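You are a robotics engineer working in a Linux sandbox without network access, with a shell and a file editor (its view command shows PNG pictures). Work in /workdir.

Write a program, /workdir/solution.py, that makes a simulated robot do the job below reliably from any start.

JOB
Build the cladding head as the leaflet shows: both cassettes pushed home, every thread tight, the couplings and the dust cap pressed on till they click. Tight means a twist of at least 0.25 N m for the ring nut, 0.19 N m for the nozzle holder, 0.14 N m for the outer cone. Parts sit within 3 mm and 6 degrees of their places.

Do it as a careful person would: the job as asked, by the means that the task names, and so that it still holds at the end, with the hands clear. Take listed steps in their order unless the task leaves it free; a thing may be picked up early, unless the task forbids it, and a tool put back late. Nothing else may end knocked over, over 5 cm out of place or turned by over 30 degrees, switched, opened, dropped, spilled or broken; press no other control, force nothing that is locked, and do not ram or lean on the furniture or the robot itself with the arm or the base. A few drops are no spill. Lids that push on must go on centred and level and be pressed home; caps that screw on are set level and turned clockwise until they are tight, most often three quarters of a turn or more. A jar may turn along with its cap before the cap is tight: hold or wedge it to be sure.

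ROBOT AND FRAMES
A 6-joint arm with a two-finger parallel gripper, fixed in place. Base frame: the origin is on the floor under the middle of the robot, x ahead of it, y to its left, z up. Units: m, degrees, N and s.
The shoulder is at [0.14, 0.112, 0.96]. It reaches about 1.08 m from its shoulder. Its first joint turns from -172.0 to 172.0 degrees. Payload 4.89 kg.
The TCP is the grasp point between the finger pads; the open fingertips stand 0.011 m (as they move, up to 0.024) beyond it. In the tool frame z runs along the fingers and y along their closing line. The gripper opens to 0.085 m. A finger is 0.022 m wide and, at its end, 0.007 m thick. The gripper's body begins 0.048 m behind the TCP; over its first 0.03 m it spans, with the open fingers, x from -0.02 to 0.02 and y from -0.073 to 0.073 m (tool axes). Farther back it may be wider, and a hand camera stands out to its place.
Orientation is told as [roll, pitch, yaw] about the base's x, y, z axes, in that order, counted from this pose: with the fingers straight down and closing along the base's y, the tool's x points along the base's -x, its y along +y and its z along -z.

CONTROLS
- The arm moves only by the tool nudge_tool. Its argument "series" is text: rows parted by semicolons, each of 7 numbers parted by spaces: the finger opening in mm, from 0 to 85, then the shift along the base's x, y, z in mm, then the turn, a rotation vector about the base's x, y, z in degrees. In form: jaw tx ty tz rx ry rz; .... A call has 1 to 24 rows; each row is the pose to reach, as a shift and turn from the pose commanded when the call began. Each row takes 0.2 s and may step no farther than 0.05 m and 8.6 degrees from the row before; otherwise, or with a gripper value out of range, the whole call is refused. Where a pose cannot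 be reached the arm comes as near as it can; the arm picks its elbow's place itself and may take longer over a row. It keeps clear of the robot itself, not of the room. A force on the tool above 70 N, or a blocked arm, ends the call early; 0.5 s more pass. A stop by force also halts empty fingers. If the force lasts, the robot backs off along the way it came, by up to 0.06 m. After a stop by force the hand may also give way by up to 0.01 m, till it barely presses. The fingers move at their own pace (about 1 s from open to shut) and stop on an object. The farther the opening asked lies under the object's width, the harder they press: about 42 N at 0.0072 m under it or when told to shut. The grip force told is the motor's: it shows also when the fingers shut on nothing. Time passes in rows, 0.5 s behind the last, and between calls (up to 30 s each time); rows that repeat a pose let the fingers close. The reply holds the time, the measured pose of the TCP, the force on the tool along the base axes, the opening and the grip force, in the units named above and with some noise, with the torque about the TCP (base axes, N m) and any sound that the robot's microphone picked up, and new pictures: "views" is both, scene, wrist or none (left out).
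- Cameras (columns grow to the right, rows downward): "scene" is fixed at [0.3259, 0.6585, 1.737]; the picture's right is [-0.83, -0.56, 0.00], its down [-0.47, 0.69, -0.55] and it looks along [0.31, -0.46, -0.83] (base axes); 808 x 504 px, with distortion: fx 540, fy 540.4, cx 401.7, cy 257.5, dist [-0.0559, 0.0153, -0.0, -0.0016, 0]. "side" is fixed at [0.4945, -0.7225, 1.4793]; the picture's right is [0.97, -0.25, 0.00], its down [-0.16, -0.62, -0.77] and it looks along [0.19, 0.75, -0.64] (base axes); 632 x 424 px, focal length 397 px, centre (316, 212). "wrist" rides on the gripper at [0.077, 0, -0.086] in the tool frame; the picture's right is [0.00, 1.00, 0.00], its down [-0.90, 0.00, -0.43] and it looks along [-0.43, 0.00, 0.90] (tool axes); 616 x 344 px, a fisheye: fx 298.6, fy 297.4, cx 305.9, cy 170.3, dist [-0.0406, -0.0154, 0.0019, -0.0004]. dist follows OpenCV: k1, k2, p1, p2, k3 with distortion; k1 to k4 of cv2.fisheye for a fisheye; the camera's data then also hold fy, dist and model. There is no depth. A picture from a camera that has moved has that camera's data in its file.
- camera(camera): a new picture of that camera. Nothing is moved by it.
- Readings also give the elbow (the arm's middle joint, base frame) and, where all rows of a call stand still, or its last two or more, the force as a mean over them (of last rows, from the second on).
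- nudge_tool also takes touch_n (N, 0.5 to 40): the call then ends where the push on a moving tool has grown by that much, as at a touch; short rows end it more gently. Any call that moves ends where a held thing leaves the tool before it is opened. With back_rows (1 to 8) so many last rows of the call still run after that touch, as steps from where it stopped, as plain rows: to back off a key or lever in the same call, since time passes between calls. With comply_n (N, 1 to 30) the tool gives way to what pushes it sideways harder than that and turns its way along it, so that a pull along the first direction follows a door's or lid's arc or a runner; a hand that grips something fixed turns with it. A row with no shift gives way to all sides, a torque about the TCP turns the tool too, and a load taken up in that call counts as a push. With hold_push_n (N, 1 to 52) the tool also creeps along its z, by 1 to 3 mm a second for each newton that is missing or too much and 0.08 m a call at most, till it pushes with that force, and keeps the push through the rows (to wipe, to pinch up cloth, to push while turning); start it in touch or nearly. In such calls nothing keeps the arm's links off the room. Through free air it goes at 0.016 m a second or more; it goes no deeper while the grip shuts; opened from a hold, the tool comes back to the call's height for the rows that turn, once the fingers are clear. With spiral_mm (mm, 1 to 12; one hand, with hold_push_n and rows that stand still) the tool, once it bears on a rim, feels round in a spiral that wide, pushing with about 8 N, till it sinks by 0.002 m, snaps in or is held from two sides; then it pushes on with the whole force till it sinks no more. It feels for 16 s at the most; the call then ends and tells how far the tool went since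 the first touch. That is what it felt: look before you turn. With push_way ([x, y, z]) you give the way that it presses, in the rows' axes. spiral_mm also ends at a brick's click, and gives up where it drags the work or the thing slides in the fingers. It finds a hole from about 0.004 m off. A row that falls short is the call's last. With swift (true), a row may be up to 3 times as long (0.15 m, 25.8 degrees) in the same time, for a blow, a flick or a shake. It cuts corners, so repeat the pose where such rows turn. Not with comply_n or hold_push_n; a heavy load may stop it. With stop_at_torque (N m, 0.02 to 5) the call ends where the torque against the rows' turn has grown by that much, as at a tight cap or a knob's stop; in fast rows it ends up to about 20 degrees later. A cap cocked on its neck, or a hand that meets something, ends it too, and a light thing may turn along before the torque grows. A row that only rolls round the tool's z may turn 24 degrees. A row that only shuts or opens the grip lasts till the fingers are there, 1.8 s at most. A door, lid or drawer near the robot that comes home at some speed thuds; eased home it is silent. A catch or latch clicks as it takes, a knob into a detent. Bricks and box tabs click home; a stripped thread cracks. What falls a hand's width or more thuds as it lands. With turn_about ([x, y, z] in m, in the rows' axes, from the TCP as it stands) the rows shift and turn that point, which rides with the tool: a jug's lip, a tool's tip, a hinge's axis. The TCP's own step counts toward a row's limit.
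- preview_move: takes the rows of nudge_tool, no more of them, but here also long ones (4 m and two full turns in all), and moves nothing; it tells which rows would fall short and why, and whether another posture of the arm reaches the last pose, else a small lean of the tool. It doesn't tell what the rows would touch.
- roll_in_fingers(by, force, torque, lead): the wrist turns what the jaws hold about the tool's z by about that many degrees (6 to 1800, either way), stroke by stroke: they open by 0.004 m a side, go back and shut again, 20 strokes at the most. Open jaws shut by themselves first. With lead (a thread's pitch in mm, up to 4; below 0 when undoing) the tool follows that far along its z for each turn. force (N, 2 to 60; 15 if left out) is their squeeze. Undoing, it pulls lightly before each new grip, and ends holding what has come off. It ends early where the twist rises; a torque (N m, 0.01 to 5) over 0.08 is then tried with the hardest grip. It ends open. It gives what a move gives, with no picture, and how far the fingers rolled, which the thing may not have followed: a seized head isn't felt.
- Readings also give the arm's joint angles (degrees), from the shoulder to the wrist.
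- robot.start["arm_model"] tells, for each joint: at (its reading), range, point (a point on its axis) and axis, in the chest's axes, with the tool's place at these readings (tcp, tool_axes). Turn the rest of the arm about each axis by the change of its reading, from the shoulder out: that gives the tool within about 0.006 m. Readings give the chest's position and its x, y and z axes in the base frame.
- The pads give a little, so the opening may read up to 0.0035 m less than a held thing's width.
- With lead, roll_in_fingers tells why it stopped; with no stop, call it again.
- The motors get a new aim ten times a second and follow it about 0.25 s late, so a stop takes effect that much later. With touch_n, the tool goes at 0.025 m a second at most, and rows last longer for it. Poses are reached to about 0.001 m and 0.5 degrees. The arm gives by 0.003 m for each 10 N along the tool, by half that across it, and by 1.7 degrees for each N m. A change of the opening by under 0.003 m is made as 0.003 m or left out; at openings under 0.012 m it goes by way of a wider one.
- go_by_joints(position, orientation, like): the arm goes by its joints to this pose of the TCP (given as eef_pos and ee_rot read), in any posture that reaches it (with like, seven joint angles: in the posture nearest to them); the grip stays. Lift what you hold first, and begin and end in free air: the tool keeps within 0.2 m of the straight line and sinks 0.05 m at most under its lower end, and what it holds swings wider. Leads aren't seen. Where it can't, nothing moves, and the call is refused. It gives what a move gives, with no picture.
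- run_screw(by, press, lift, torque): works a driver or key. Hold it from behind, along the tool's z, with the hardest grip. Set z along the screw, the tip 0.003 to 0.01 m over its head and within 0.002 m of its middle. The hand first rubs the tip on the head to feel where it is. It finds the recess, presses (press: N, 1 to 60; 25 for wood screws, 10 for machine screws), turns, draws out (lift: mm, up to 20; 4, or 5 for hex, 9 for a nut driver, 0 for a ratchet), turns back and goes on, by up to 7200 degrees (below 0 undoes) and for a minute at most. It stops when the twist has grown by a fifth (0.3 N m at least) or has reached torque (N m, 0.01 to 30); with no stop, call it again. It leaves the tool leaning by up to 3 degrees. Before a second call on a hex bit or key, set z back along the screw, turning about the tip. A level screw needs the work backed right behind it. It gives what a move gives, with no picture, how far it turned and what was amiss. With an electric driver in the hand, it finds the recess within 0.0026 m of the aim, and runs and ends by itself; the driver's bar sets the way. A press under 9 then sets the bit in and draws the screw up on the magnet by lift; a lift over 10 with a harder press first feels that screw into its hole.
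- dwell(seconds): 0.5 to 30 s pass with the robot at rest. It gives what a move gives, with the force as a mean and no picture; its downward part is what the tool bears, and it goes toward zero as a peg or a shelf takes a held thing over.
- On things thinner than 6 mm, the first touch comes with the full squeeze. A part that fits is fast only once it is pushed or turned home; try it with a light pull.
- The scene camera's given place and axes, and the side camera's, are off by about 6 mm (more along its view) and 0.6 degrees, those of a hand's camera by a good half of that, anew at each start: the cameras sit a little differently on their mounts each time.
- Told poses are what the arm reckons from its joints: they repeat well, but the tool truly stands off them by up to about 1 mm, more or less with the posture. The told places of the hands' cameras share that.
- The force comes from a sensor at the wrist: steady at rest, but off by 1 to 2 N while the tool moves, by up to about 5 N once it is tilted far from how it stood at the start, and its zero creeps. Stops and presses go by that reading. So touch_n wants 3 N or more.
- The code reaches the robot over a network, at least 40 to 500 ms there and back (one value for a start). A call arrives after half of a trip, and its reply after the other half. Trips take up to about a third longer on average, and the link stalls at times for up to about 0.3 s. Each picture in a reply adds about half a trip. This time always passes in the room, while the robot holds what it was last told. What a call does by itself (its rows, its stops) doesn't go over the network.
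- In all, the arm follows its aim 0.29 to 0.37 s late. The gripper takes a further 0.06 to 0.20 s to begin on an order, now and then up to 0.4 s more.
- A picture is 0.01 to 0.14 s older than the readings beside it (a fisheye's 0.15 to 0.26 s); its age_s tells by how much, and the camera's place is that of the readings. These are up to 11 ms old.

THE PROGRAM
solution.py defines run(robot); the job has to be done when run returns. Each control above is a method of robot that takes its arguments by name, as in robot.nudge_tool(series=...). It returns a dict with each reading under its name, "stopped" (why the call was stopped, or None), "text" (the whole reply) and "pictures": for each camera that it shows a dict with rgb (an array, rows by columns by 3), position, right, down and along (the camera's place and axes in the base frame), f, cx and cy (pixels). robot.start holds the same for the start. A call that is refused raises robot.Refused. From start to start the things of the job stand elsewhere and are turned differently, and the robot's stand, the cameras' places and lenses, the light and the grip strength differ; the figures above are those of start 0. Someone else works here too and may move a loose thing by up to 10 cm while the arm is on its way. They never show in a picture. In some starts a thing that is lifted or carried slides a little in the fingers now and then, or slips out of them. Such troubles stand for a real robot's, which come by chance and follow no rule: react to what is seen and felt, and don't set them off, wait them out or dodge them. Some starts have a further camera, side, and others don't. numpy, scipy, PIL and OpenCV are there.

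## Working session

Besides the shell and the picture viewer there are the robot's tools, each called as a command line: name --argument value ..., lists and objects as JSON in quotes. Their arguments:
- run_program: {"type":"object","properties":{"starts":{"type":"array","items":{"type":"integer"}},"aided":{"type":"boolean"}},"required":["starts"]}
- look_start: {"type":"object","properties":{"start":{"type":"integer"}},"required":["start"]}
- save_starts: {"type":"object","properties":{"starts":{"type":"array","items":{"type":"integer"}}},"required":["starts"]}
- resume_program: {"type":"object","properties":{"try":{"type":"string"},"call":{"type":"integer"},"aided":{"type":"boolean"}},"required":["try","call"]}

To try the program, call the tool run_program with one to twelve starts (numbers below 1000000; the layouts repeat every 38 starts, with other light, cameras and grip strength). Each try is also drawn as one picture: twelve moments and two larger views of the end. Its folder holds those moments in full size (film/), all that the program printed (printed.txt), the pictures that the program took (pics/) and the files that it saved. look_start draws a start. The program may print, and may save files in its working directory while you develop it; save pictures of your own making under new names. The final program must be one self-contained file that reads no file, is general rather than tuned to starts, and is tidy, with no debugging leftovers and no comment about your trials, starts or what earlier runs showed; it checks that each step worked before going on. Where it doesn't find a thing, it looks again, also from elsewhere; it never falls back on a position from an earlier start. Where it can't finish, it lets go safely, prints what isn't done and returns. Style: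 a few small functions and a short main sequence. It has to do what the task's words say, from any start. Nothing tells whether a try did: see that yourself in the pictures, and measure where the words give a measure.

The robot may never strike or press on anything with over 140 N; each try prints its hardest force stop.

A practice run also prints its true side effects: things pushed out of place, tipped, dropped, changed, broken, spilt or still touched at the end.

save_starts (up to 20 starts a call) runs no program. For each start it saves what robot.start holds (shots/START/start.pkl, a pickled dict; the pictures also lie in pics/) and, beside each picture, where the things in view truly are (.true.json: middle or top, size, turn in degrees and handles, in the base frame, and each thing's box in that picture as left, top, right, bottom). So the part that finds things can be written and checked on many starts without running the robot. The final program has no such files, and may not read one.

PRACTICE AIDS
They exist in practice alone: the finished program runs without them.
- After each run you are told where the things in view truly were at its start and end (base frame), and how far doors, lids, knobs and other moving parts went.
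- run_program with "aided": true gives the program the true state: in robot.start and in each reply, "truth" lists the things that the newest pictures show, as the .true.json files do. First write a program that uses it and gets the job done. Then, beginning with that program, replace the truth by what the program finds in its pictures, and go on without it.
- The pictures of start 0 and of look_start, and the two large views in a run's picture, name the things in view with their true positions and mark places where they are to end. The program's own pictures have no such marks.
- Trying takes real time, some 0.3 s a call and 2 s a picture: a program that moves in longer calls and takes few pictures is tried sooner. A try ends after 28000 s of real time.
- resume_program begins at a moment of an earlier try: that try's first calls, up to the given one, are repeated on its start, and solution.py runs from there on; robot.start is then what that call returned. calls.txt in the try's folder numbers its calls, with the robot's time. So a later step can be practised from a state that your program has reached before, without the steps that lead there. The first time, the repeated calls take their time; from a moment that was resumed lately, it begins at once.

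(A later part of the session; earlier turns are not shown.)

```bash
cd /workdir/dev; cat m40_parts.py; cat m50_plan.py
```

```text
# ---------------------------------------------------------------- the parts

TABLE = 740.
STEEL, DARK, WHITE, YELLOW, ORANGE, RED, GREEN, BLUE, BROWN, BRASS, COPPER, GLASS, CLOTH = range(13)
PORTS = {RED: shift(20, 62, 66), BLUE: shift(-20, 62, 66), GREEN: shift(0, -62, 66)}
SLOTS = {YELLOW: 18.55, ORANGE: 42.55}
SOCKETS = [turn(a * Z) @ shift(51.5, 0, 27.5) @ turn(-15 * Y) for a in (45, -45, 135, -135)]


def body_shapes():
    """The body's post and ports alone, then with its housing, then also with its foot plate."""
    face = shift(-38, 0, 0) @ turn(-90 * Y)
    post = [lathe(STEEL, (12, 66), (12, 108), (0, 108)),
            block(STEEL, (-8.5, 8.5), (-8.5, 8.5), (108, 128)),
            lathe(STEEL, (7.8, 128), (7.8, 168), (0, 168)),
            *(lathe(colour, (11.55, 0), (11.55, .1), (4.75, .1), (4.75, 0), at=T) for colour, T in PORTS.items())]
    housing = [block(DARK, (-38, 38), (-82, 82), (10, 66)),
               *(block(DARK, (z + .25, z + 12.65), (-20.4, 20.4), (0, .05), face) for z in SLOTS.values())]
    plate = block(STEEL, (-52, 52), (-104, 104), (0, 10))
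    return Shape(*post), Shape(*housing, *post), Shape(*housing, *post, plate, spacing=2.5)


def cassette_shape(colour):
    return Shape(prism(colour, [(0, -20), (56, -20), (58.2, -17.8), (58.2, 17.8), (56, 20), (0, 20)], .5, 12.4),
                 block(colour, (-4.4, 0), (-24.7, 24.7), (0, 15)), block(colour, (-27, -4.4), (-6.9, 6.9), (1, 15)),
                 disc(GLASS, 15.7, shift(38.2, 0, 12.4)))


def coupling_shape(colour):
    return Shape(lathe(STEEL, (0, 0), (3.2, 0), (4, .8), (4, 14)),
                 lathe(colour, (4, 14), (7.85, 14), (7.85, 32.8), (6.6, 34), (4.5, 34)),
                 lathe(STEEL, (4.5, 34), (4.5, 41), (0, 41)), disc(STEEL, 2.9, shift(z=41)))


def carrier_shape():
    arm = [(19, -11), (50, -11)] + [(56 + 12.6 * np.cos(a), 12.6 * np.sin(a)) for a in np.linspace(-1.8, 1.8, 17)]
    return Shape(lathe(STEEL, (0, 0), (22.1, 0), (22.1, 24.4), (0, 24.4)),
                 block(CLOTH, (-8.7, 8.7), (-8.7, 8.7), (24.4, 24.45)),
                 *(prism(STEEL, arm + [(50, 11), (19, 11)], 0, 10, turn(a * Z)) for a in (45, -45, 135, -135)),
                 *(lathe(STEEL, (9, -18), (9, 0), (4.4, 0), (4.4, -14), (0, -14), at=T, sides=24) for T in SOCKETS))


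POST_AND_PORTS, BODY, BODY_AND_PLATE = body_shapes()
RACK_HOLES = [(x, y, 20) for x in (-23, 23) for y in (-69, -23, 23, 69)]
RACK_SHAPE = Shape(block(DARK, (-46, 46), (-92, 92), (0, 20)), *(disc(DARK, 5.6, pose(p)) for p in RACK_HOLES), spacing=2.5)
LEAFLET = Shape(prism(WHITE, [(0, 0), (150, 0), (150, 260)], -212, 212, turn(90 * X)), spacing=4)
JET_SHAPE = Shape(lathe(COPPER, (0, 0), (3.2, 0), (3.8, .6), (3.8, 15), (7.1, 16.7), (7.1, 28.8), (3.1, 28.8), (3.1, 40.5),
                        (1.7, 47.5), (0, 47.5)))
INNER_SHAPE = Shape(lathe(BRASS, (0, 0), (4, 0), (4, 6), (7.5, 8), (8, 10.4), (8, 15.5), (2, 36.5), (0, 36.5)))
HOLDER_SHAPE = Shape(lathe(BRASS, (0, 0), (17, 0), (17, 20), (10, 20), (10, 28), (5.6, 28), (5.6, 18), (0, 18)))
OUTER_SHAPE = Shape(lathe(COPPER, (0, 10), (10.3, 10), (10.3, 0), (15, 0), (15, 10.5), (8, 29.6), (5.6, 29.6), (5.6, 36.8),
                          (3.9, 36.8), (3.9, 30), (0, 30)))
CAP_SHAPE = Shape(lathe(RED, (0, 0), (9.8, 0), (9.8, 13.8), (0, 13.8)))


def patch_points(xs, zs):
    return np.array([(x, 0, z) for x in np.linspace(*xs, 9 if xs[0] < xs[1] else 1) for z in np.arange(zs[0], zs[1] + .1, .5)])


class Kind:
    """A sort of part: its shape, where the pads may take it, and how it may rest on the table.

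    The pads close along its y on a band between two heights, and keep above its floor. It looks the
    same after a turn by its period (0: any). Its tilts are those at which it comes to rest, the
    handiest one first. It can be fitted by a hand at one of its leans.
    """

    def __init__(self, name, colour, shape, width, band, floor=1.5, period=0, tilts=(0,), leans=range(0, 71, 5),
                 span=(0, 0)):
        self.name, self.colour, self.shape = name, colour, shape
        self.floor, self.period, self.tilts, self.leans = floor, period, tilts, leans
        self.grips = [(twist, width, patch_points(span, band), [(-X, 7.2)] * (period == 360))
                      for twist in ((0, 45) if period == 90 else (0,))]
        self.rests = [self.grounded(turn(tilt * Y)) for tilt in tilts]

    def spare_grips(self, standing):
        """Grips that are good enough to move it: a cassette by its sides, a lying part by its ends."""
        if self.period == 360:
            return [(0, 40, patch_points((8, 30), (2, 12)), [(X, 3)])]
        middle = self.shape.centre + np.array([(x, y, 0) for x in np.arange(-3, 3.1, .5) for y in (-2, 0, 2)])
        return [] if standing else [(twist, 2 * self.shape.centre[2], middle, []) for twist in (90, -90)]

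    def middle(self, T):
        return carry(T, self.shape.centre)

    def lift(self, T):
        """How far above the table its lowest point is."""
        return carry(T, self.shape.faces)[..., 2].min() - TABLE

    def grounded(self, T):
        return shift(z=-self.lift(T)) @ T

    def resting_tilt(self, T):
        return min(self.tilts, key=lambda tilt: abs(tilt - angle_between(T[:3, 2], Z)))

    def settled(self, T):
        """The resting pose that it falls into when it is let go at T."""
        tilt = self.resting_tilt(T)
        rest = turn(heading_of(T[:3, 2] if tilt % 180 else np.cross(T[:3, 1], Z)) * Z) @ turn(tilt * Y)
        return self.grounded(pose(self.middle(T) - self.middle(rest)) @ rest)

    def lookalikes(self, T):
        """Other resting poses that can be mistaken for T: turned end for end, or stood up."""
        middle, lying = self.middle(T), abs(T[2, 2]) < .9
        others = [turn(180 * Z) @ T, np.eye(4)] if lying else [T @ turn(180 * X)] * (180 in self.tilts)
        others = [pose(middle - self.middle(other)) @ other for other in others]
        return [shift(z=self.lift(T) - self.lift(other)) @ other for other in others]

    def righting_tilts(self, tilt):
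        """Tilts at which to let go of it so that it comes to rest at the next handier tilt."""
        handier = max((other for other in self.tilts if self.tilts[0] <= other < tilt), default=None)
        return () if handier is None else (55, 65) if tilt - handier == 180 else (handier, handier + 12)


def ring_kind(name, colour, bore, radius, height, **more):
    return Kind(name, colour, Shape(ring(colour, bore, radius, height)), 2 * radius, (1, height - .5), **more)


RACK = Kind("rack", DARK, RACK_SHAPE, 92, (2, 19), period=180)
LENS, WINDOW = (Kind(name, colour, cassette_shape(colour), 13.8, (2, 14), period=360, tilts=(0, 180), span=(-26, -7))
                for name, colour in (("lens cassette", YELLOW), ("window cassette", ORANGE)))
COUPLINGS = [Kind(name + " coupling", colour, coupling_shape(colour), 15.8, (15, 33), 11, tilts=(90, 0, 180))
             for name, colour in (("red", RED), ("blue", BLUE), ("green", GREEN))]
INSULATOR = ring_kind("insulator ring", WHITE, 12.5, 26, 10)
JACKET = ring_kind("cooling jacket", BLUE, 12.5, 28, 22)
SPACER = ring_kind("spacer ring", DARK, 12.5, 23, 10)
CARRIER = Kind("jet carrier", STEEL, carrier_shape(), 44.2, (11, 24), 11.5, period=90)
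DIFFUSER = ring_kind("gas diffuser", BROWN, 8.6, 18, 10)
NUT = ring_kind("ring nut", STEEL, 8.7, 21, 14, leans=(0,))
HOLDER = Kind("nozzle holder", BRASS, HOLDER_SHAPE, 34, (2, 19), 3, tilts=(0, 90, 180), leans=(0,))
INNER = Kind("inner cone", BRASS, INNER_SHAPE, 16, (9, 15.5), 7.5, tilts=(0, 106))
OUTER = Kind("outer cone", COPPER, OUTER_SHAPE, 30, (1, 10.5), tilts=(0, 110), leans=(0,))
JET = Kind("powder jet", COPPER, JET_SHAPE, 14.2, (17.5, 28.5), 16.5, tilts=(90, 0))
CAP = Kind("dust cap", RED, CAP_SHAPE, 19.8, (2, 13), -1, tilts=(0, 90, 180))


# ---------------------------------------------------------------- keeping clear

HOVER, CARRYING_HEIGHT, LINK_RADIUS = 50., 60., 52.
FROM_ABOVE = np.outer((0, 5, 22, HOVER), Z)


def fingertip(gap):
    """How far the fingertips stand beyond the TCP."""
    return np.sqrt(57.2 ** 2 - (gap / 2 - 6) ** 2) - 32.8


def hand_boxes(gap):
    """Low and high corners of the boxes that hold the hand's half at positive y."""
    t, h = fingertip(gap), gap / 2
    return np.array([[(-11, h, t - 38), (11, h + 7.5, t)], [(-9, h, t - 38), (9, h + 14, t - 8)],
                     [(-15, h, t - 60), (15, h + 19, t - 33)], [(-12, h, t - 75), (12, h + 37, t - 38)],
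                     [(-20, 0, -95), (20, max(62, h + 33), -48)], [(0, 0, -125), (88, 13, -82)],
                     [(60, 0, -125), (98, 13, -98)], [(-57, 0, -120), (0, 13, -78)]])


def hand_shape(gap):
    """The hand as its own camera sees it."""
    boxes, t, h = hand_boxes(gap), fingertip(gap), gap / 2
    half = [block(DARK, *box.T) for box in boxes[[0, 1, 3]]]
    half.append(prism(DARK, [(6, -83), (19, -83), (h + 13, t - 36), (h, t - 36)], -20, 20, pose(axes=np.c_[Y, Z, X])))
    return Shape(*half, *((carry(turn(180 * Z), grid), colour) for grid, colour in half), spacing=30)


def hand_distance(local, boxes, far):
    """The least distance of points, given in the tool's frame, from the hand."""
    x, y, z = local.T[0], abs(local.T[1]), local.T[2]
    low, high = boxes[:, 0].min(0) - far, boxes[:, 1].max(0) + far
    near = (z < high[2]) & (y < high[1]) & (x > low[0]) & (x < high[0]) & (z > -290)
    x, y, z, boxes = x[near], y[near], z[near], boxes.astype(np.float32)
    squares = sum(np.maximum(np.maximum(boxes[:, 0, k, None] - v, v - boxes[:, 1, k, None]), 0) ** 2
                  for k, v in enumerate((x, y, z)))
    barrel = np.maximum(np.hypot(x, y) - 40, 0) ** 2 + np.maximum(z + 80, 0) ** 2
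    return float(np.sqrt(min(squares.min(initial=far ** 2), barrel.min(initial=far ** 2))))


def link_points(q):
    """Points along the middle of the forearm and the wrist."""
    T, corners = arm_frames(q)
    corners = np.r_[corners, [T[:3, 3]]]
    shares = (.4, .55, .7, .85), (-.15, .25, .6, 1), (-.2, .5, 1), (-.08, .2)
    return np.vstack([a + np.outer(share, b - a) for a, b, share in zip(corners, corners[1:], shares)])


class Room:
    """Points on all the things that the arm has to keep clear of."""

    def __init__(self, points, barred):
        self.points, self.tree, self.barred = points.T.astype(np.float32, order="C"), cKDTree(points), barred

    def clearance(self, T, boxes, far=40.):
        """The least distance of the hand's boxes and the arm's links from those points."""
        q = joints_for(T, -8)
        if q is None or any(abs(q - other).max() < 10 for other in self.barred):
            return -1.
        spine = link_points(q)
        links = np.minimum(self.tree.query(spine, distance_upper_bound=LINK_RADIUS + far)[0], spine[:, 2] - TABLE)
        back = inv(T).astype(np.float32)
        return min(hand_distance((back[:3, :3] @ self.points + back[:3, 3:]).T, boxes, far), links.min() - LINK_RADIUS)

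    def in_sight(self, eye, place):
        """Whether nothing stands between an eye and a place."""
        return self.tree.query(np.linspace(place + 22 * unit(eye - place), eye, 30))[0].min() > 6


def heights(T, boxes):
    """How high each of the hand's boxes stands above the table."""
    up = T[2, :3] * (1, 0, 1) - (0, abs(T[2, 1]), 0)
    return T[2, 3] - TABLE + np.minimum(boxes[:, 0] * up, boxes[:, 1] * up).sum(1)


def raised(T, height):
    """The pose at this height or higher, drawn in towards the shoulder as far as the reach asks."""
    T = shift(z=max(0, TABLE + height - T[2, 3])) @ T
    inward = unit((SHOULDER - T[:3, 3]) * (1, 1, 0))
    for distance in (0, 15, 30, 50, 80, 120, -50, -100):
        q = joints_for(pose(distance * inward) @ T)
        if q is not None:
            return q


def route(room, start, goal, boxes):
    """Joint postures for a way to the goal over all that stands between, and the room that it has to spare."""
    ends, choices = [joints_for(start, -8), joints_for(goal)], [(-np.inf, None)]
    tight = min(20, *(room.clearance(T, boxes) - 2 for T in (start, goal)))
    if norm((goal - start)[:3, 3]) < 90 and norm(turn_of(goal @ inv(start))) < 25 and all(q is not None for q in ends):
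        if all(room.clearance(T, boxes) > tight for T in swept_poses(ends)):
            return 0, ends
    for height in (0, 130, 190, 250, 310, 380, 450):
        middle = [raised(T, height) for T in (start, goal)]
        if any(q is None for q in ends + middle):
            continue
        climbs = swept_poses([ends[0], middle[0]]) + swept_poses([middle[1], ends[1]])
        margin = min([room.clearance(T, boxes) - tight for T in climbs]
                     + [min(room.clearance(T, boxes) - 28, heights(T, boxes).min() - 70) for T in swept_poses(middle)])
        choices.append((margin, [ends[0], *middle, ends[1]]))
        if margin >= 0:
            break
    return max(choices, key=lambda choice: choice[0])


def carrying_route(room, start, goal, boxes):
    """Like route, but unhurried and just over the table for as much of the way as is free there."""
    ends, low = [joints_for(start, -8), joints_for(goal)], []
    if heights(start, boxes).min() < CARRYING_HEIGHT and all(q is not None for q in ends):
        level = (shift(z=CARRYING_HEIGHT - heights(T, boxes).min()) @ T
                 for T in (arm_frames(q)[0] for q in np.linspace(*ends, 23)))
        low = list(itertools.takewhile(lambda T: room.clearance(T, boxes) > 15, level))
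    for count in range(len(low), 0, -2):
        margin, stations = route(room, low[count - 1], goal, boxes)
        if margin >= 0:
            return margin, [ends[0], *(joints_for(T, -8) for T in low[:count - 1]), *stations]
    return route(room, start, goal, boxes)


# ---------------------------------------------------------------- choosing a grasp

ALL_ROUND = range(0, 360, 30)
Hold = namedtuple("Hold", "score tool width middle")
Grasp = namedtuple("Grasp", "score hold start goal opening")


def pad_hold(patch, width, axes, floors):
    """The pose of a tool with these axes that covers most of a patch with its pads, above all the floors.

    A floor is a plane (normal, offset). Also gives the share of the patch that is covered.
    """
    tip = fingertip(width - 3)
    x, depth = (v.ravel() for v in np.meshgrid(np.arange(-10, 10.1, .5), np.arange(-3, 16.1, .5)))
    offsets = np.c_[x, 0 * x, tip - depth]
    spots = offsets[:, None] + (patch - patch.mean(0)) @ axes
    covered = (np.clip((10.5 - abs(spots[..., 0])) / 2, 0, 1) * np.clip((tip - spots[..., 2]) / 2, 0, 1)).mean(1)
    places = patch.mean(0) - offsets @ axes.T
    for normal, offset in floors:
        lowest = places @ normal + tip * axes[:, 2] @ normal - 11 * abs(axes[:, 0] @ normal)
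        covered[lowest < offset] = -1
    best = np.argmax(covered - 0.004 * abs(x) - 0.002 * depth)
    return pose(places[best], axes), covered[best]


def ground_floor(kind, T, spare=1.5):
    """The floor, in a part's own frame, just above what it rests on."""
    return T[2, :3], TABLE + max(0, kind.lift(T)) + spare - T[2, 3]


def tilt_of(T):
    return wrapped(np.degrees(np.arctan2(-T[2, 0], T[2, 2])) - 90) + 90


def holds_on(kind, start, floor, leans, grips, put_tilt):
    """Ways to hold a part that rests at the start and is put down at a tilt; leans count from its own axis."""
    tilt, found = tilt_of(start), {}
    for (twist, width, patch, fences), lean in itertools.product(grips, leans):
        level_leans = np.array([lean - tilt, lean - put_tilt] if twist == 0 else [lean, lean])
        if abs(level_leans[0]) > 62:
            continue
        axes, middle = turn(-tilt * Y * (twist != 0)) @ tool_at((0, 0, 0), twist, lean), patch.mean(0)
        shifts = [[], [ground_floor(kind, start, 5.5)]] + [[(side * Z, side * middle[2] - 1)] for side in (1, -1) if abs(tilt) > 45]
        for n, aside in enumerate(shifts):
            tool, covered = pad_hold(patch, width, axes[:3, :3], [ground_floor(kind, start), floor, *fences, *aside])
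            length = covered * max(np.ptp(patch[:, 2]), 5)
            if length < 2.8 or hand_distance(carry(inv(tool), kind.shape.skin), hand_boxes(width + 7), 5) < 2:
                continue
            for flip in (0, 180):
                score = min(length, 10) / 8 - (level_leans ** 2).sum() / 4000 - (flip == 0) * abs(level_leans).max() / 200
                key = twist, width, lean, flip, *np.round(tool[:3, 3] / 2)
                found.setdefault(key, Hold(score - .4 * (n > 0), tool @ turn(flip * Z), width, middle))
    return list(found.values())


def comfort(room, poses, boxes):
    """Scores a row of tool poses: 0 with ample room and reach, less if tight, None if impossible."""
    low = heights(poses[0], boxes)
    if low[0] < 0.5 or low[1:].min() < 3:
        return None
    postures = [joints_for(T, 2) for T in poses]
    if any(q is None for q in postures) or np.ptp(postures, axis=0).max() > 90:
        return None
    if room.clearance(poses[0], boxes, far=1) < 0.4:
        return None
    room_left = low[2:].min()
    for T in poses[1:]:
        room_left = min(room_left, room.clearance(T, boxes, far=8))
        if room_left < 1.2:
            return None
    q = np.array(postures)
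    strain = max(0, 32 - q[:, 2].min()) / 18 + max(0, abs(q[:, 4] - 90).max() - 45) / 25 + (q[:, 5] ** 2).max() / 1e5
    return -(max(0, 7 - room_left) / 3.5) ** 2 - strain


def best_pose(room, poses, tool, opening, offsets):
    """The score and the pose of a part at which a tool, coming by these offsets, holds it best."""
    boxes = hand_boxes(opening)
    scores = [comfort(room, [pose(offset) @ T @ tool for offset in offsets], boxes) for T in poses]
    return max(((s, T) for s, T in zip(scores, poses) if s is not None), key=lambda c: c[0], default=(None, None))


def spun(kind, T):
    """The poses at which a part looks the same as at T."""
    return [T @ turn(spin * Z) for spin in np.arange(0, 360, kind.period or 15)]


def plan_grasp(room, kind, start, holds, goals, offsets):
    """The best grasp that takes a part from its start and brings it to one of the goals by these offsets."""
    starts, best = spun(kind, start) if abs(start[2, 2]) > .9 else [start], None
    for hold, margin in sorted(itertools.product(holds, (14, 7)), key=lambda c: -c[0].score - c[1] / 10):
        score = hold.score - (14 - margin) / 10
        if best and score < best.score + 0.1:
            break
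        taking, taken = best_pose(room, starts, hold.tool, hold.width + margin, FROM_ABOVE)
        if taking is not None and not (best and score + taking < best.score):
            putting, put = best_pose(room, goals, hold.tool, hold.width + 7, offsets)
            if putting is not None and not (best and score + taking + putting < best.score):
                best = Grasp(score + taking + putting, hold, taken, put, hold.width + margin)
    return best


def score_of(choice):
    return -np.inf if choice is None else choice.score


def plan_fitting(room, kind, start, goal, offsets):
    """A grasp that brings a part straight to its place; a small lying one may be let slide the last bit."""
    grasps = []
    for short in (0, 5.5) if kind in (INNER, JET) and start[2, 2] < .9 else (0,):
        holds = holds_on(kind, start, (Z, kind.floor - short), kind.leans, kind.grips, 0)
        grasps.append(plan_grasp(room, kind, start, holds, spun(kind, goal @ shift(z=short)), offsets))
    return max(grasps, key=score_of)


def places_to_rest(kind, tilt, spots, headings=ALL_ROUND):
    """Poses of a part that touches the table at one of the spots; headings count from the arm's."""
    rest = kind.grounded(turn(tilt * Y))
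    rest = pose(-kind.middle(rest) * (1, 1, 0)) @ rest
    return [shift(*spot) @ turn((heading_of(spot - SHOULDER[:2]) + heading) * Z) @ rest
            for spot in spots for heading in headings]


def plan_staging(room, kind, start, spots):
    """A grasp that sets a part down on one of the spots, righted if it can be, and turned to be handy there."""
    def plan(put_tilt, leans, grips, headings):
        goals = places_to_rest(kind, put_tilt, spots, headings)
        holds = holds_on(kind, start, ground_floor(kind, goals[0]), leans, grips, put_tilt)
        return plan_grasp(room, kind, start, holds, goals, FROM_ABOVE)

    tilt = kind.resting_tilt(start)
    for put_tilt in kind.righting_tilts(tilt):
        grasp = plan(put_tilt, range(tilt - 60, put_tilt + 76, 5), kind.grips, ALL_ROUND)
        if score_of(grasp) > -1.6:
            return grasp._replace(score=grasp.score + .5)
    headings = (45, -45, 75, -75) if kind.period == 360 else (135, -135) if tilt % 180 else ALL_ROUND
    leans = range(-50 if tilt or kind.period == 360 else 0, tilt + 61, 5)
    return plan(tilt, leans, kind.grips + kind.spare_grips(tilt % 180 == 0), headings)


def plan_drag(room, start):
    """A grasp on a near socket of the carrier, to draw it in over the table when its hub is out of reach."""
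    inward = pose(45 * unit((SHOULDER - start[:3, 3]) * (1, 1, 0)))
    grips = [(twist, 18, carry(SOCKETS[0], patch_points((0, 0), (-15, -1))), []) for twist in range(180, 271, 15)]
    holds = holds_on(CARRIER, start, (Z, CARRIER.floor), range(20, 61, 5), grips, 0)
    grasp = plan_grasp(room, CARRIER, start, holds, spun(CARRIER, inward @ start), FROM_ABOVE)
    return grasp and grasp._replace(goal=inward @ grasp.start)


def plan_scoot(room, kind, start):
    """A place for shut fingertips on top of a part, to slide it out of a corner; best along its axis."""
    def freedom(way):
        clear = sum(min(room.tree.query(skin[::4] + far * way)[0].min(), 20) for far in (8, 35))
        return clear + 15 * abs(way @ start[:3, 2]) + 3 * way @ unit(SHOULDER - top)

    skin = carry(start, kind.shape.skin)
    top, grasps = np.r_[kind.middle(start)[:2], skin[:, 2].max()], []
    slide = 35 * max((turn(heading * Z)[:3, 0] for heading in range(0, 360, 10)), key=freedom)
    headings = heading_of(top - SHOULDER) + np.arange(0, 360, 15)
    for heading, lean, flip in itertools.product(headings, (0, 15, 30, 40), (0, 180)):
        tool = inv(start) @ tool_at(top, heading, lean) @ shift(-9 * (lean > 0), 0, -fingertip(0)) @ turn(flip * Z)
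        score, _ = best_pose(room, [start], tool, 0, np.r_[FROM_ABOVE, slide + FROM_ABOVE])
        if score is not None:
            grasps.append(Grasp(score - 2.5 - lean / 60, Hold(0, tool, 0, None), start, pose(slide) @ start, 0))
    return max(grasps, key=score_of, default=None)
```

```bash
cd /workdir/dev; cat m80_job.py
```

```text
# ---------------------------------------------------------------- picking up and setting down

def close_in(cell, part, grasp):
    """Looks at a part once more from close by; gives the grasp corrected by what was seen."""
    kind = part.kind
    hover, middle = shift(z=HOVER) @ grasp.start @ grasp.hold.tool, kind.middle(grasp.start)
    if cell.room(part).in_sight((hover @ cell.mount)[:3, 3], middle):
        view = cell.look_from(hover, grasp.opening)
    else:
        view = cell.gaze(middle, heading_of(middle - SHOULDER), 190)
    seen = cell.confirm(part, grasp.start, view)
    if seen is None:
        part.lose()
        raise Changed(f"the {kind.name} is not where it was")
    part.pose = seen
    cell.note_gone([view])
    if any(other.last_seen is not None for other in cell.loose()):
        raise Changed("a neighbour has been moved")
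    if norm(kind.middle(seen) - middle) > 3 or norm(turn_of(seen @ inv(grasp.start))) > 6:
        raise Changed(f"the {kind.name} lies differently")
    return grasp._replace(start=seen)


def grip(cell, part, grasp):
    """Comes down on a part and closes the fingers on it."""
    arm, hold = cell.arm, grasp.hold
    T = grasp.start @ hold.tool
    hover = shift(z=HOVER) @ T
    if norm(arm.aim[:3, 3] - hover[:3, 3]) > 5 or norm(turn_of(arm.aim @ inv(hover))) > 7:
        cell.go(hover, grasp.opening)
    arm.line(shift(z=20) @ T, step=15, rest=2, jaw=grasp.opening)
    arm.tare()
    arm.line(T, step=4, rest=2, touch_n=6)
    if arm.pose[2, 3] - T[2, 3] < 2.5:
        arm.set_jaw(hold.width - 5 if part.kind is CAP else 0, rest=2)
    if not arm.holds() or abs(arm.gap - hold.width) > 2:
        arm.set_jaw(grasp.opening, rest=2)
        arm.line(hover, step=12)
        if not part.on_body:
            part.lose()
        raise Trouble(f"the {part.kind.name} was missed")
    cell.part, cell.grasp, cell.held, arm.clicked = part, grasp, inv(arm.pose) @ grasp.start, False
    cell.held[1, 3] -= carry(cell.held, hold.middle)[1]


def lift(cell):
    """Raises the part that has just been gripped."""
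    arm, T = cell.arm, cell.grasp.start @ cell.grasp.hold.tool
    if not (arm.line(shift(z=8) @ T, step=4) and arm.line(shift(z=HOVER) @ T, step=15) and arm.holds()):
        raise Trouble(f"the {cell.part.kind.name} did not come along")


def look_in_hand(cell, T):
    """Takes the held part to a pose and corrects its place in the hand if it has slid."""
    view = cell.look_from(T @ inv(cell.held))
    if not cell.arm.holds():
        raise Trouble(f"the {cell.part.kind.name} slipped out")
    assumed, frame = view.tool @ cell.held, view.tool @ pose(carry(cell.held, cell.grasp.hold.middle))
    seen = fit(cell.part.kind.shape, assumed, [view], np.array([2, .3, 2, .5, 3, .5]), frame, [view.hand], WIDE_REACHES)
    change = seen @ inv(assumed) @ frame
    slide, swing = (change - frame)[:3, 3], turn_of(inv(frame) @ change)
    # One picture tells little along its line of sight: there, the most nearly upright slide is taken.
    sight, weights = unit(frame[:3, 3] - view.eye), np.array([2, 2, .1])
    slide -= sight * (sight @ (weights * slide)) / (sight @ (weights * sight) + .2)
    slid = pose(slide * (norm(slide) > 1.5)) @ frame @ turn(swing * (norm(swing) > 6.5))
    cell.held = inv(view.tool) @ slid @ inv(frame) @ assumed


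def let_go(cell, back):
    """Opens the fingers, draws the hand back by a vector and gives a view from there."""
    cell.part.pose, cell.part = cell.arm.pose @ cell.held, None
    cell.arm.set_jaw(cell.grasp.hold.width + 7, rest=2)
    cell.arm.line(pose(back) @ cell.arm.aim, step=12, rest=3, views="wrist")
    return cell.view()


def leave_on_table(cell):
    """Lets go of the held part and notes how it comes to rest."""
    part, view = cell.part, let_go(cell, HOVER * Z)
    part.on_body, part.moves = False, part.moves + 1
    seen = cell.confirm(part, part.kind.settled(part.pose), view)
    if seen is None:
        part.lose()
    else:
        part.pose = seen


def set_down(cell, goal):
    look_in_hand(cell, shift(z=HOVER) @ goal)
    cell.arm.line(shift(z=10) @ goal @ inv(cell.held), step=15, rest=2)
    cell.arm.line(shift(z=-4) @ goal @ inv(cell.held), step=1.5, touch_n=3.5)
    leave_on_table(cell)


def set_aside(cell, part, grasp):
    grip(cell, part, grasp)
    lift(cell)
    set_down(cell, grasp.goal)


def draw_in(cell, part, grasp):
    grip(cell, part, grasp)
    cell.arm.line(pose((grasp.goal - grasp.start)[:3, 3]) @ cell.arm.aim, step=5, rest=2)
    leave_on_table(cell)


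def scoot(cell, part, grasp):
    """Slides a part over the table under the shut fingertips."""
    arm, T, slide = cell.arm, grasp.start @ grasp.hold.tool, (grasp.goal - grasp.start)[:3, 3]
    cell.go(shift(z=25) @ T, jaw=0, rest=2)
    if not arm.line(shift(z=-7) @ T, step=2, touch_n=4):
        arm.line(pose(slide) @ arm.aim, step=2.5, hold_push_n=7, push_way=[0, 0, -1])
    arm.line(shift(z=HOVER) @ arm.aim, step=12)
    part.moves += 1
    part.lose(part.kind.middle(grasp.goal))


# ---------------------------------------------------------------- planning

GOOD = -1.2
Move = namedtuple("Move", "score part grasp act")


def move_aside(cell, part, room, start):
    """The move that takes a part to a handier place on the table."""
    if part.kind is CARRIER and norm(start[:2, 3] - SHOULDER[:2]) > 1045:
        choices = [(plan_drag(room, start), draw_in)]
    else:
        choices = [(plan_staging(room, part.kind, start, cell.free_spots(part)), set_aside)]
    if score_of(choices[0][0]) < 2 * GOOD:
        choices.append((plan_scoot(room, part.kind, start), scoot))
    return max((Move(score_of(grasp), part, grasp, act) for grasp, act in choices), key=score_of)


def move_to_seat(cell, part, room, start, stops=3):
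    """The first of the moves that bring a part to its seat, scored by the hardest of them."""
    offsets = np.outer((0, 5, part.stand_off / 2, part.stand_off), cell.way(part))
    grasp = plan_fitting(room, part.kind, start, cell.body @ part.seat, offsets)
    direct = Move(score_of(grasp), part, grasp, put_on)
    aside = move_aside(cell, part, room, start) if direct.score < GOOD and stops and part.moves < 6 else None
    if score_of(aside) > direct.score + .5:
        after = move_to_seat(cell, part, room, part.kind.settled(aside.grasp.goal), stops - 1)
        return max(direct, aside._replace(score=min(aside.score, after.score) - .5), key=score_of)
    return direct


def with_room_made(cell, part, plan):
    """The plan's move for a part, or the moving of a neighbour if that makes it much easier."""
    moves = [plan(cell, part, cell.room(part), part.pose)]
    ends = [part.kind.middle(part.pose), carry(cell.body, part.seat[:3, 3] + part.entry * part.way)]
    distances = {other: norm(other.kind.middle(other.pose) - ends, axis=1).min() - other.kind.shape.radius
                 for other in cell.loose() if other is not part and other.pose is not None and other.moves < 3}
    for other in sorted(distances, key=distances.get)[:5]:
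        if max(map(score_of, moves)) < GOOD and distances[other] < 130:
            aside = move_aside(cell, other, cell.room(other), other.pose)
            if aside.grasp:
                after = plan(cell, part, cell.room(part, other), part.pose)
                last_resort = -20 - distances[other] / 50 if distances[other] < 70 else -np.inf
                moves.append(aside._replace(score=max(min(aside.score, after.score) - .6, last_resort)))
    move = max(moves, key=score_of)
    if move.score == -np.inf:
        raise DeadEnd(f"no way to get hold of the {part.kind.name}")
    return move


def in_the_way(cell, part, other):
    """Whether another part stands where this one has to slide in."""
    path = [carry(cell.body @ pose(far * part.way) @ part.seat, part.kind.shape.skin) for far in (30, part.stand_off)]
    return cKDTree(np.vstack(path)).query(carry(other.pose, other.kind.shape.skin))[0].min() < 5


def about_to_be_shut_in(cell, part, other):
    """Whether another part, which will be hard to get at in its turn, gets harder with this one on the body."""
    def room_before(later):
        return cell.room(other, fitted=cell.parts[:cell.parts.index(later)])

    if other.moves > 1 or norm(carry(inv(cell.body), other.kind.middle(other.pose))[:2]) > 190:
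        return False
    if other.outlook is None or other.outlook[0] is not other.pose:
        other.outlook = other.pose, move_to_seat(cell, other, room_before(other), other.pose).score
    if other.outlook[1] > GOOD:
        return False
    now, later = (move_aside(cell, other, room, other.pose).score
                  for room in (cell.room(other), room_before(cell.parts[cell.parts.index(part) + 1])))
    return now > max(later, other.outlook[1]) + .4


def next_move(cell, part):
    """What to move next so as to get this part to its seat."""
    for other in cell.loose():
        if other is not part and other.pose is not None:
            if in_the_way(cell, part, other) or about_to_be_shut_in(cell, part, other):
                return with_room_made(cell, other, move_aside)
    return with_room_made(cell, part, move_to_seat)


def sort_jets(cell):
    """Gives the standing jets to the sockets that come first, which are the harder ones to reach."""
    jets = [part for part in cell.loose() if part.kind is JET and part.pose is not None]
    for jet, T in zip(jets, sorted((jet.pose for jet in jets), key=lambda T: T[2, 2] < .9)):
        jet.pose = T


# ---------------------------------------------------------------- putting parts on

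LEAD = 1.5
PLACE_TOLERANCE = 3.


def left_to_go(cell):
    return (cell.arm.pose @ cell.held - cell.grasp.goal)[:3, 3] @ cell.way(cell.part)


def line_up(cell, twist=0):
    """Brings the held part to just before its opening."""
    part, way, goal = cell.part, cell.way(cell.part), cell.grasp.goal @ turn(twist * Z)
    look_in_hand(cell, pose(part.stand_off * way) @ goal)
    cell.arm.line(pose(part.entry * way) @ goal @ inv(cell.held), step=8, rest=2)
    cell.arm.tare()


def insert(cell):
    """Slides the held part to its seat, feeling for the opening where it catches."""
    arm, part, way = cell.arm, cell.part, cell.way(cell.part)
    for twist in (2, -2, 0):
        for _ in range(5):
            before = left_to_go(cell)
            arm.line(pose(-(before + 2.5) * way) @ arm.aim, step=2 + part.entry / 60, touch_n=4)
            if arm.holds() and left_to_go(cell) > max(part.slack, before - 2):
                arm.feel_for_hole(-way)
            if not arm.holds():
                raise Trouble(f"the {part.kind.name} slipped out")
            if left_to_go(cell) < part.slack:
                return arm.relax()
        arm.line(pose((part.stand_off - left_to_go(cell)) * way) @ arm.aim, step=6)
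        line_up(cell, twist * (part.kind is CARRIER))
    raise Trouble(f"the {part.kind.name} doesn't go on")


def screw_down(cell):
    """Turns the held part till it twice running takes well over its torque."""
    arm, part, grasp = cell.arm, cell.part, cell.grasp
    sunk, stops = max(0., -left_to_go(cell) - 1), 0
    while stops < 2 and sunk < part.depth + 5 * LEAD:
        torque = part.torque * (1.45 if sunk < part.depth + 2 * LEAD else 1.2)
        reply = arm.roll(by=720, force=15, torque=torque, lead=LEAD)
        sunk += LEAD * reply["fingers rolled"] / 360
        stops = stops * (reply["fingers rolled"] < 60) + 1 if reply["stopped"] else 0
        place = shift(z=-min(sunk, part.depth)) @ grasp.goal
        arm.line(place @ inv(cell.held), jaw=grasp.hold.width + 14, rest=3)
    return stops == 2


def press_till_click(cell, part, home):
    """Presses a part down with shut fingers, in ever wider little circles if it is cocked."""
    arm, room, choices = cell.arm, cell.room(part), []
    for lean in (0, 10, 20):
        tool = tool_at((0, 0, part.kind.shape.skin[:, 2].max()), 0, lean) @ shift(z=-fingertip(0))
        score, place = best_pose(room, spun(part.kind, home), tool, 0, FROM_ABOVE)
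        choices += [] if score is None else [(score - lean / 30, place @ tool)]
    if not choices:
        raise Trouble(f"no room to press the {part.kind.name}")
    T = max(choices, key=lambda choice: choice[0])[1]
    cell.go(shift(z=35) @ T, jaw=0, rest=2)
    arm.line(shift(z=16) @ T, rest=2)
    arm.tare()
    touched = not arm.line(shift(z=-4) @ T, step=2, touch_n=4)
    for radius, force in ((2, 20), (3, 22), (3, 25), (4, 28), (4, 33), (4, 38)):
        if touched and arm.pose[2, 3] - T[2, 3] > -1.5:
            arm.push(-Z, force)
            if not arm.clicked:
                arm.follow([pose(radius * turn(angle * Z)[:3, 0]) @ arm.aim for angle in range(0, 361, 30)] + [arm.aim])
    height = arm.pose[2, 3] - T[2, 3]
    arm.line(shift(z=40) @ T, step=15)
    return arm.clicked or (touched and abs(height) < 1.2)


def look_at_seat(cell, part, home, view=None):
    """Notes where a part stands on its way home, from more sides if in doubt; gives how far it has to go."""
    best, middle = NOTHING, part.kind.middle(home)
    inward = heading_of((cell.body[:3, 3] - middle) * (1, 1, 0) + 5 * cell.body[:3, 0])
    for twist in (None, 0, 70, -70)[view is None:]:
        view = view if twist is None else cell.gaze(middle, inward + twist, 190, lean=15)
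        best = max(best, cell.sighting_on_body(part, home, view), key=lambda sighting: sighting.score)
        if best.score > .8 and (best.pose - home)[:3, 3] @ cell.way(part) < PLACE_TOLERANCE:
            break
    if best.score < .7:
        part.lose(middle)
        return np.inf
    part.pose, part.on_body = best.pose, True
    return (best.pose - home)[:3, 3] @ cell.way(part)


def fasten(cell):
    """Makes the held part fast at its seat, lets go of it and checks it."""
    arm, part, way = cell.arm, cell.part, cell.way(cell.part)
    home = pose(cell.home(part)[:3, 3], cell.grasp.goal[:3, :3])
    loose = part.torque and not screw_down(cell)
    if part.kind in (LENS, WINDOW, CAP):
        arm.push(-way, 15)
        arm.relax()
    view, part.on_body = let_go(cell, max(part.stand_off, 40) * way), True
    if part.clicks:
        if not (arm.clicked or press_till_click(cell, part, home)):
            look_at_seat(cell, part, home)
            raise Trouble(f"the {part.kind.name} did not click")
    elif look_at_seat(cell, part, home, view) > PLACE_TOLERANCE or loose:
        raise Trouble(f"the {part.kind.name} is not home")
    part.pose, part.fitted = home, True


def put_on(cell, part, grasp):
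    grip(cell, part, grasp)
    lift(cell)
    line_up(cell)
    insert(cell)
    fasten(cell)


def put_right(cell, part):
    """Takes hold of a part that is on the body but not home, and works it further on."""
    move = move_to_seat(cell, part, cell.room(part), part.pose, stops=0)
    if move.grasp is None:
        raise Trouble(f"no way to get hold of the {part.kind.name}")
    grip(cell, part, move.grasp._replace(goal=pose(move.grasp.goal[:3, 3], move.grasp.start[:3, :3])))
    insert(cell)
    fasten(cell)


def put_back(cell):
    """Sets the held part down at a free spot, or else where it was taken."""
    part, room, opening = cell.part, cell.room(), cell.grasp.hold.width + 7
    for tilt in part.kind.tilts:
        goals = places_to_rest(part.kind, tilt, cell.free_spots(part))
        _, goal = best_pose(room, goals, inv(cell.held), opening, FROM_ABOVE)
        if goal is not None:
            return set_down(cell, goal)
    set_down(cell, cell.grasp.start)


def recover(cell):
    """Leaves the hand empty: puts back what it holds, or notes where that has gone."""
    arm, part = cell.arm, cell.part
    if part and arm.holds():
        put_back(cell)
    elif part:
        place, home = part.kind.middle(arm.pose @ cell.held), pose(cell.home(part)[:3, 3], cell.grasp.goal[:3, :3])
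        cell.part = None
        part.lose(place)
        arm.set_jaw(cell.grasp.hold.width + 7)
        if norm(np.cross(place - part.kind.middle(home), cell.way(part))) < 15:
            look_at_seat(cell, part, home)


# ---------------------------------------------------------------- the job

def leaflet_steps():
    """The parts in the order in which they go on."""
    def on_post(kind, height, top=168, **more):
        return Part(kind, shift(z=height), top + 4 - height, **more)

    return [*(Part(kind, shift(-38, 0, SLOTS[kind.colour]), 64, -X) for kind in (LENS, WINDOW)),
            *(Part(kind, PORTS[kind.colour] @ shift(z=-9.5), 14, slack=1.5, depth=4.5, clicks=True) for kind in COUPLINGS),
            on_post(INSULATOR, 66),
            on_post(JACKET, 76),
            on_post(SPACER, 98),
            on_post(CARRIER, 107.4),
            on_post(DIFFUSER, 131.7),
            on_post(NUT, 150.5, depth=8.8, torque=.25),
            on_post(HOLDER, 162, slack=1.5, depth=4.5, torque=.19),
            on_post(INNER, 177.4, top=186),
            on_post(OUTER, 182.5, top=216, depth=4.5, torque=.14),
            *(Part(JET, shift(z=107.4) @ socket @ shift(z=-15), 19, socket[:3, 2]) for socket in SOCKETS),
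            on_post(CAP, 207.2, top=216, slack=4, clicks=True)]


def advance(cell, part):
    """Makes one move towards having a part on the body: puts it on, or first moves it or another aside."""
    if part.on_body:
        return put_right(cell, part)
    cell.search(part)
    sort_jets(cell)
    move = next_move(cell, part)
    move.act(cell, move.part, close_in(cell, move.part, move.grasp))


def install(cell, part):
    """Gets one part onto the body, trying again after what goes wrong."""
    failures = 0
    for _ in range(30):
        try:
            recover(cell)
            advance(cell, part)
        except Trouble as trouble:
            failures += not isinstance(trouble, Changed)
            if failures > 7 or isinstance(trouble, DeadEnd):
                raise
        if part.fitted:
            return
    raise Trouble(f"the {part.kind.name} could not be taken")


def build(cell):
    cell.survey()
    for part in cell.parts:
        install(cell, part)


def withdraw(cell):
    recover(cell)
    if cell.body is not None:
        cell.go(cell.body @ tool_at((-200, 0, 330), 0), jaw=85, rest=2)


def run(robot):
    cell = Cell(robot, leaflet_steps())
    try:
        build(cell)
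        print("The cladding head is built.")
    except (Trouble, robot.Refused) as trouble:
        print(f"Stopped: {trouble}. Not done: {', '.join(part.kind.name for part in cell.parts if not part.fitted)}.")
    with suppress(Trouble, robot.Refused):
        withdraw(cell)
```

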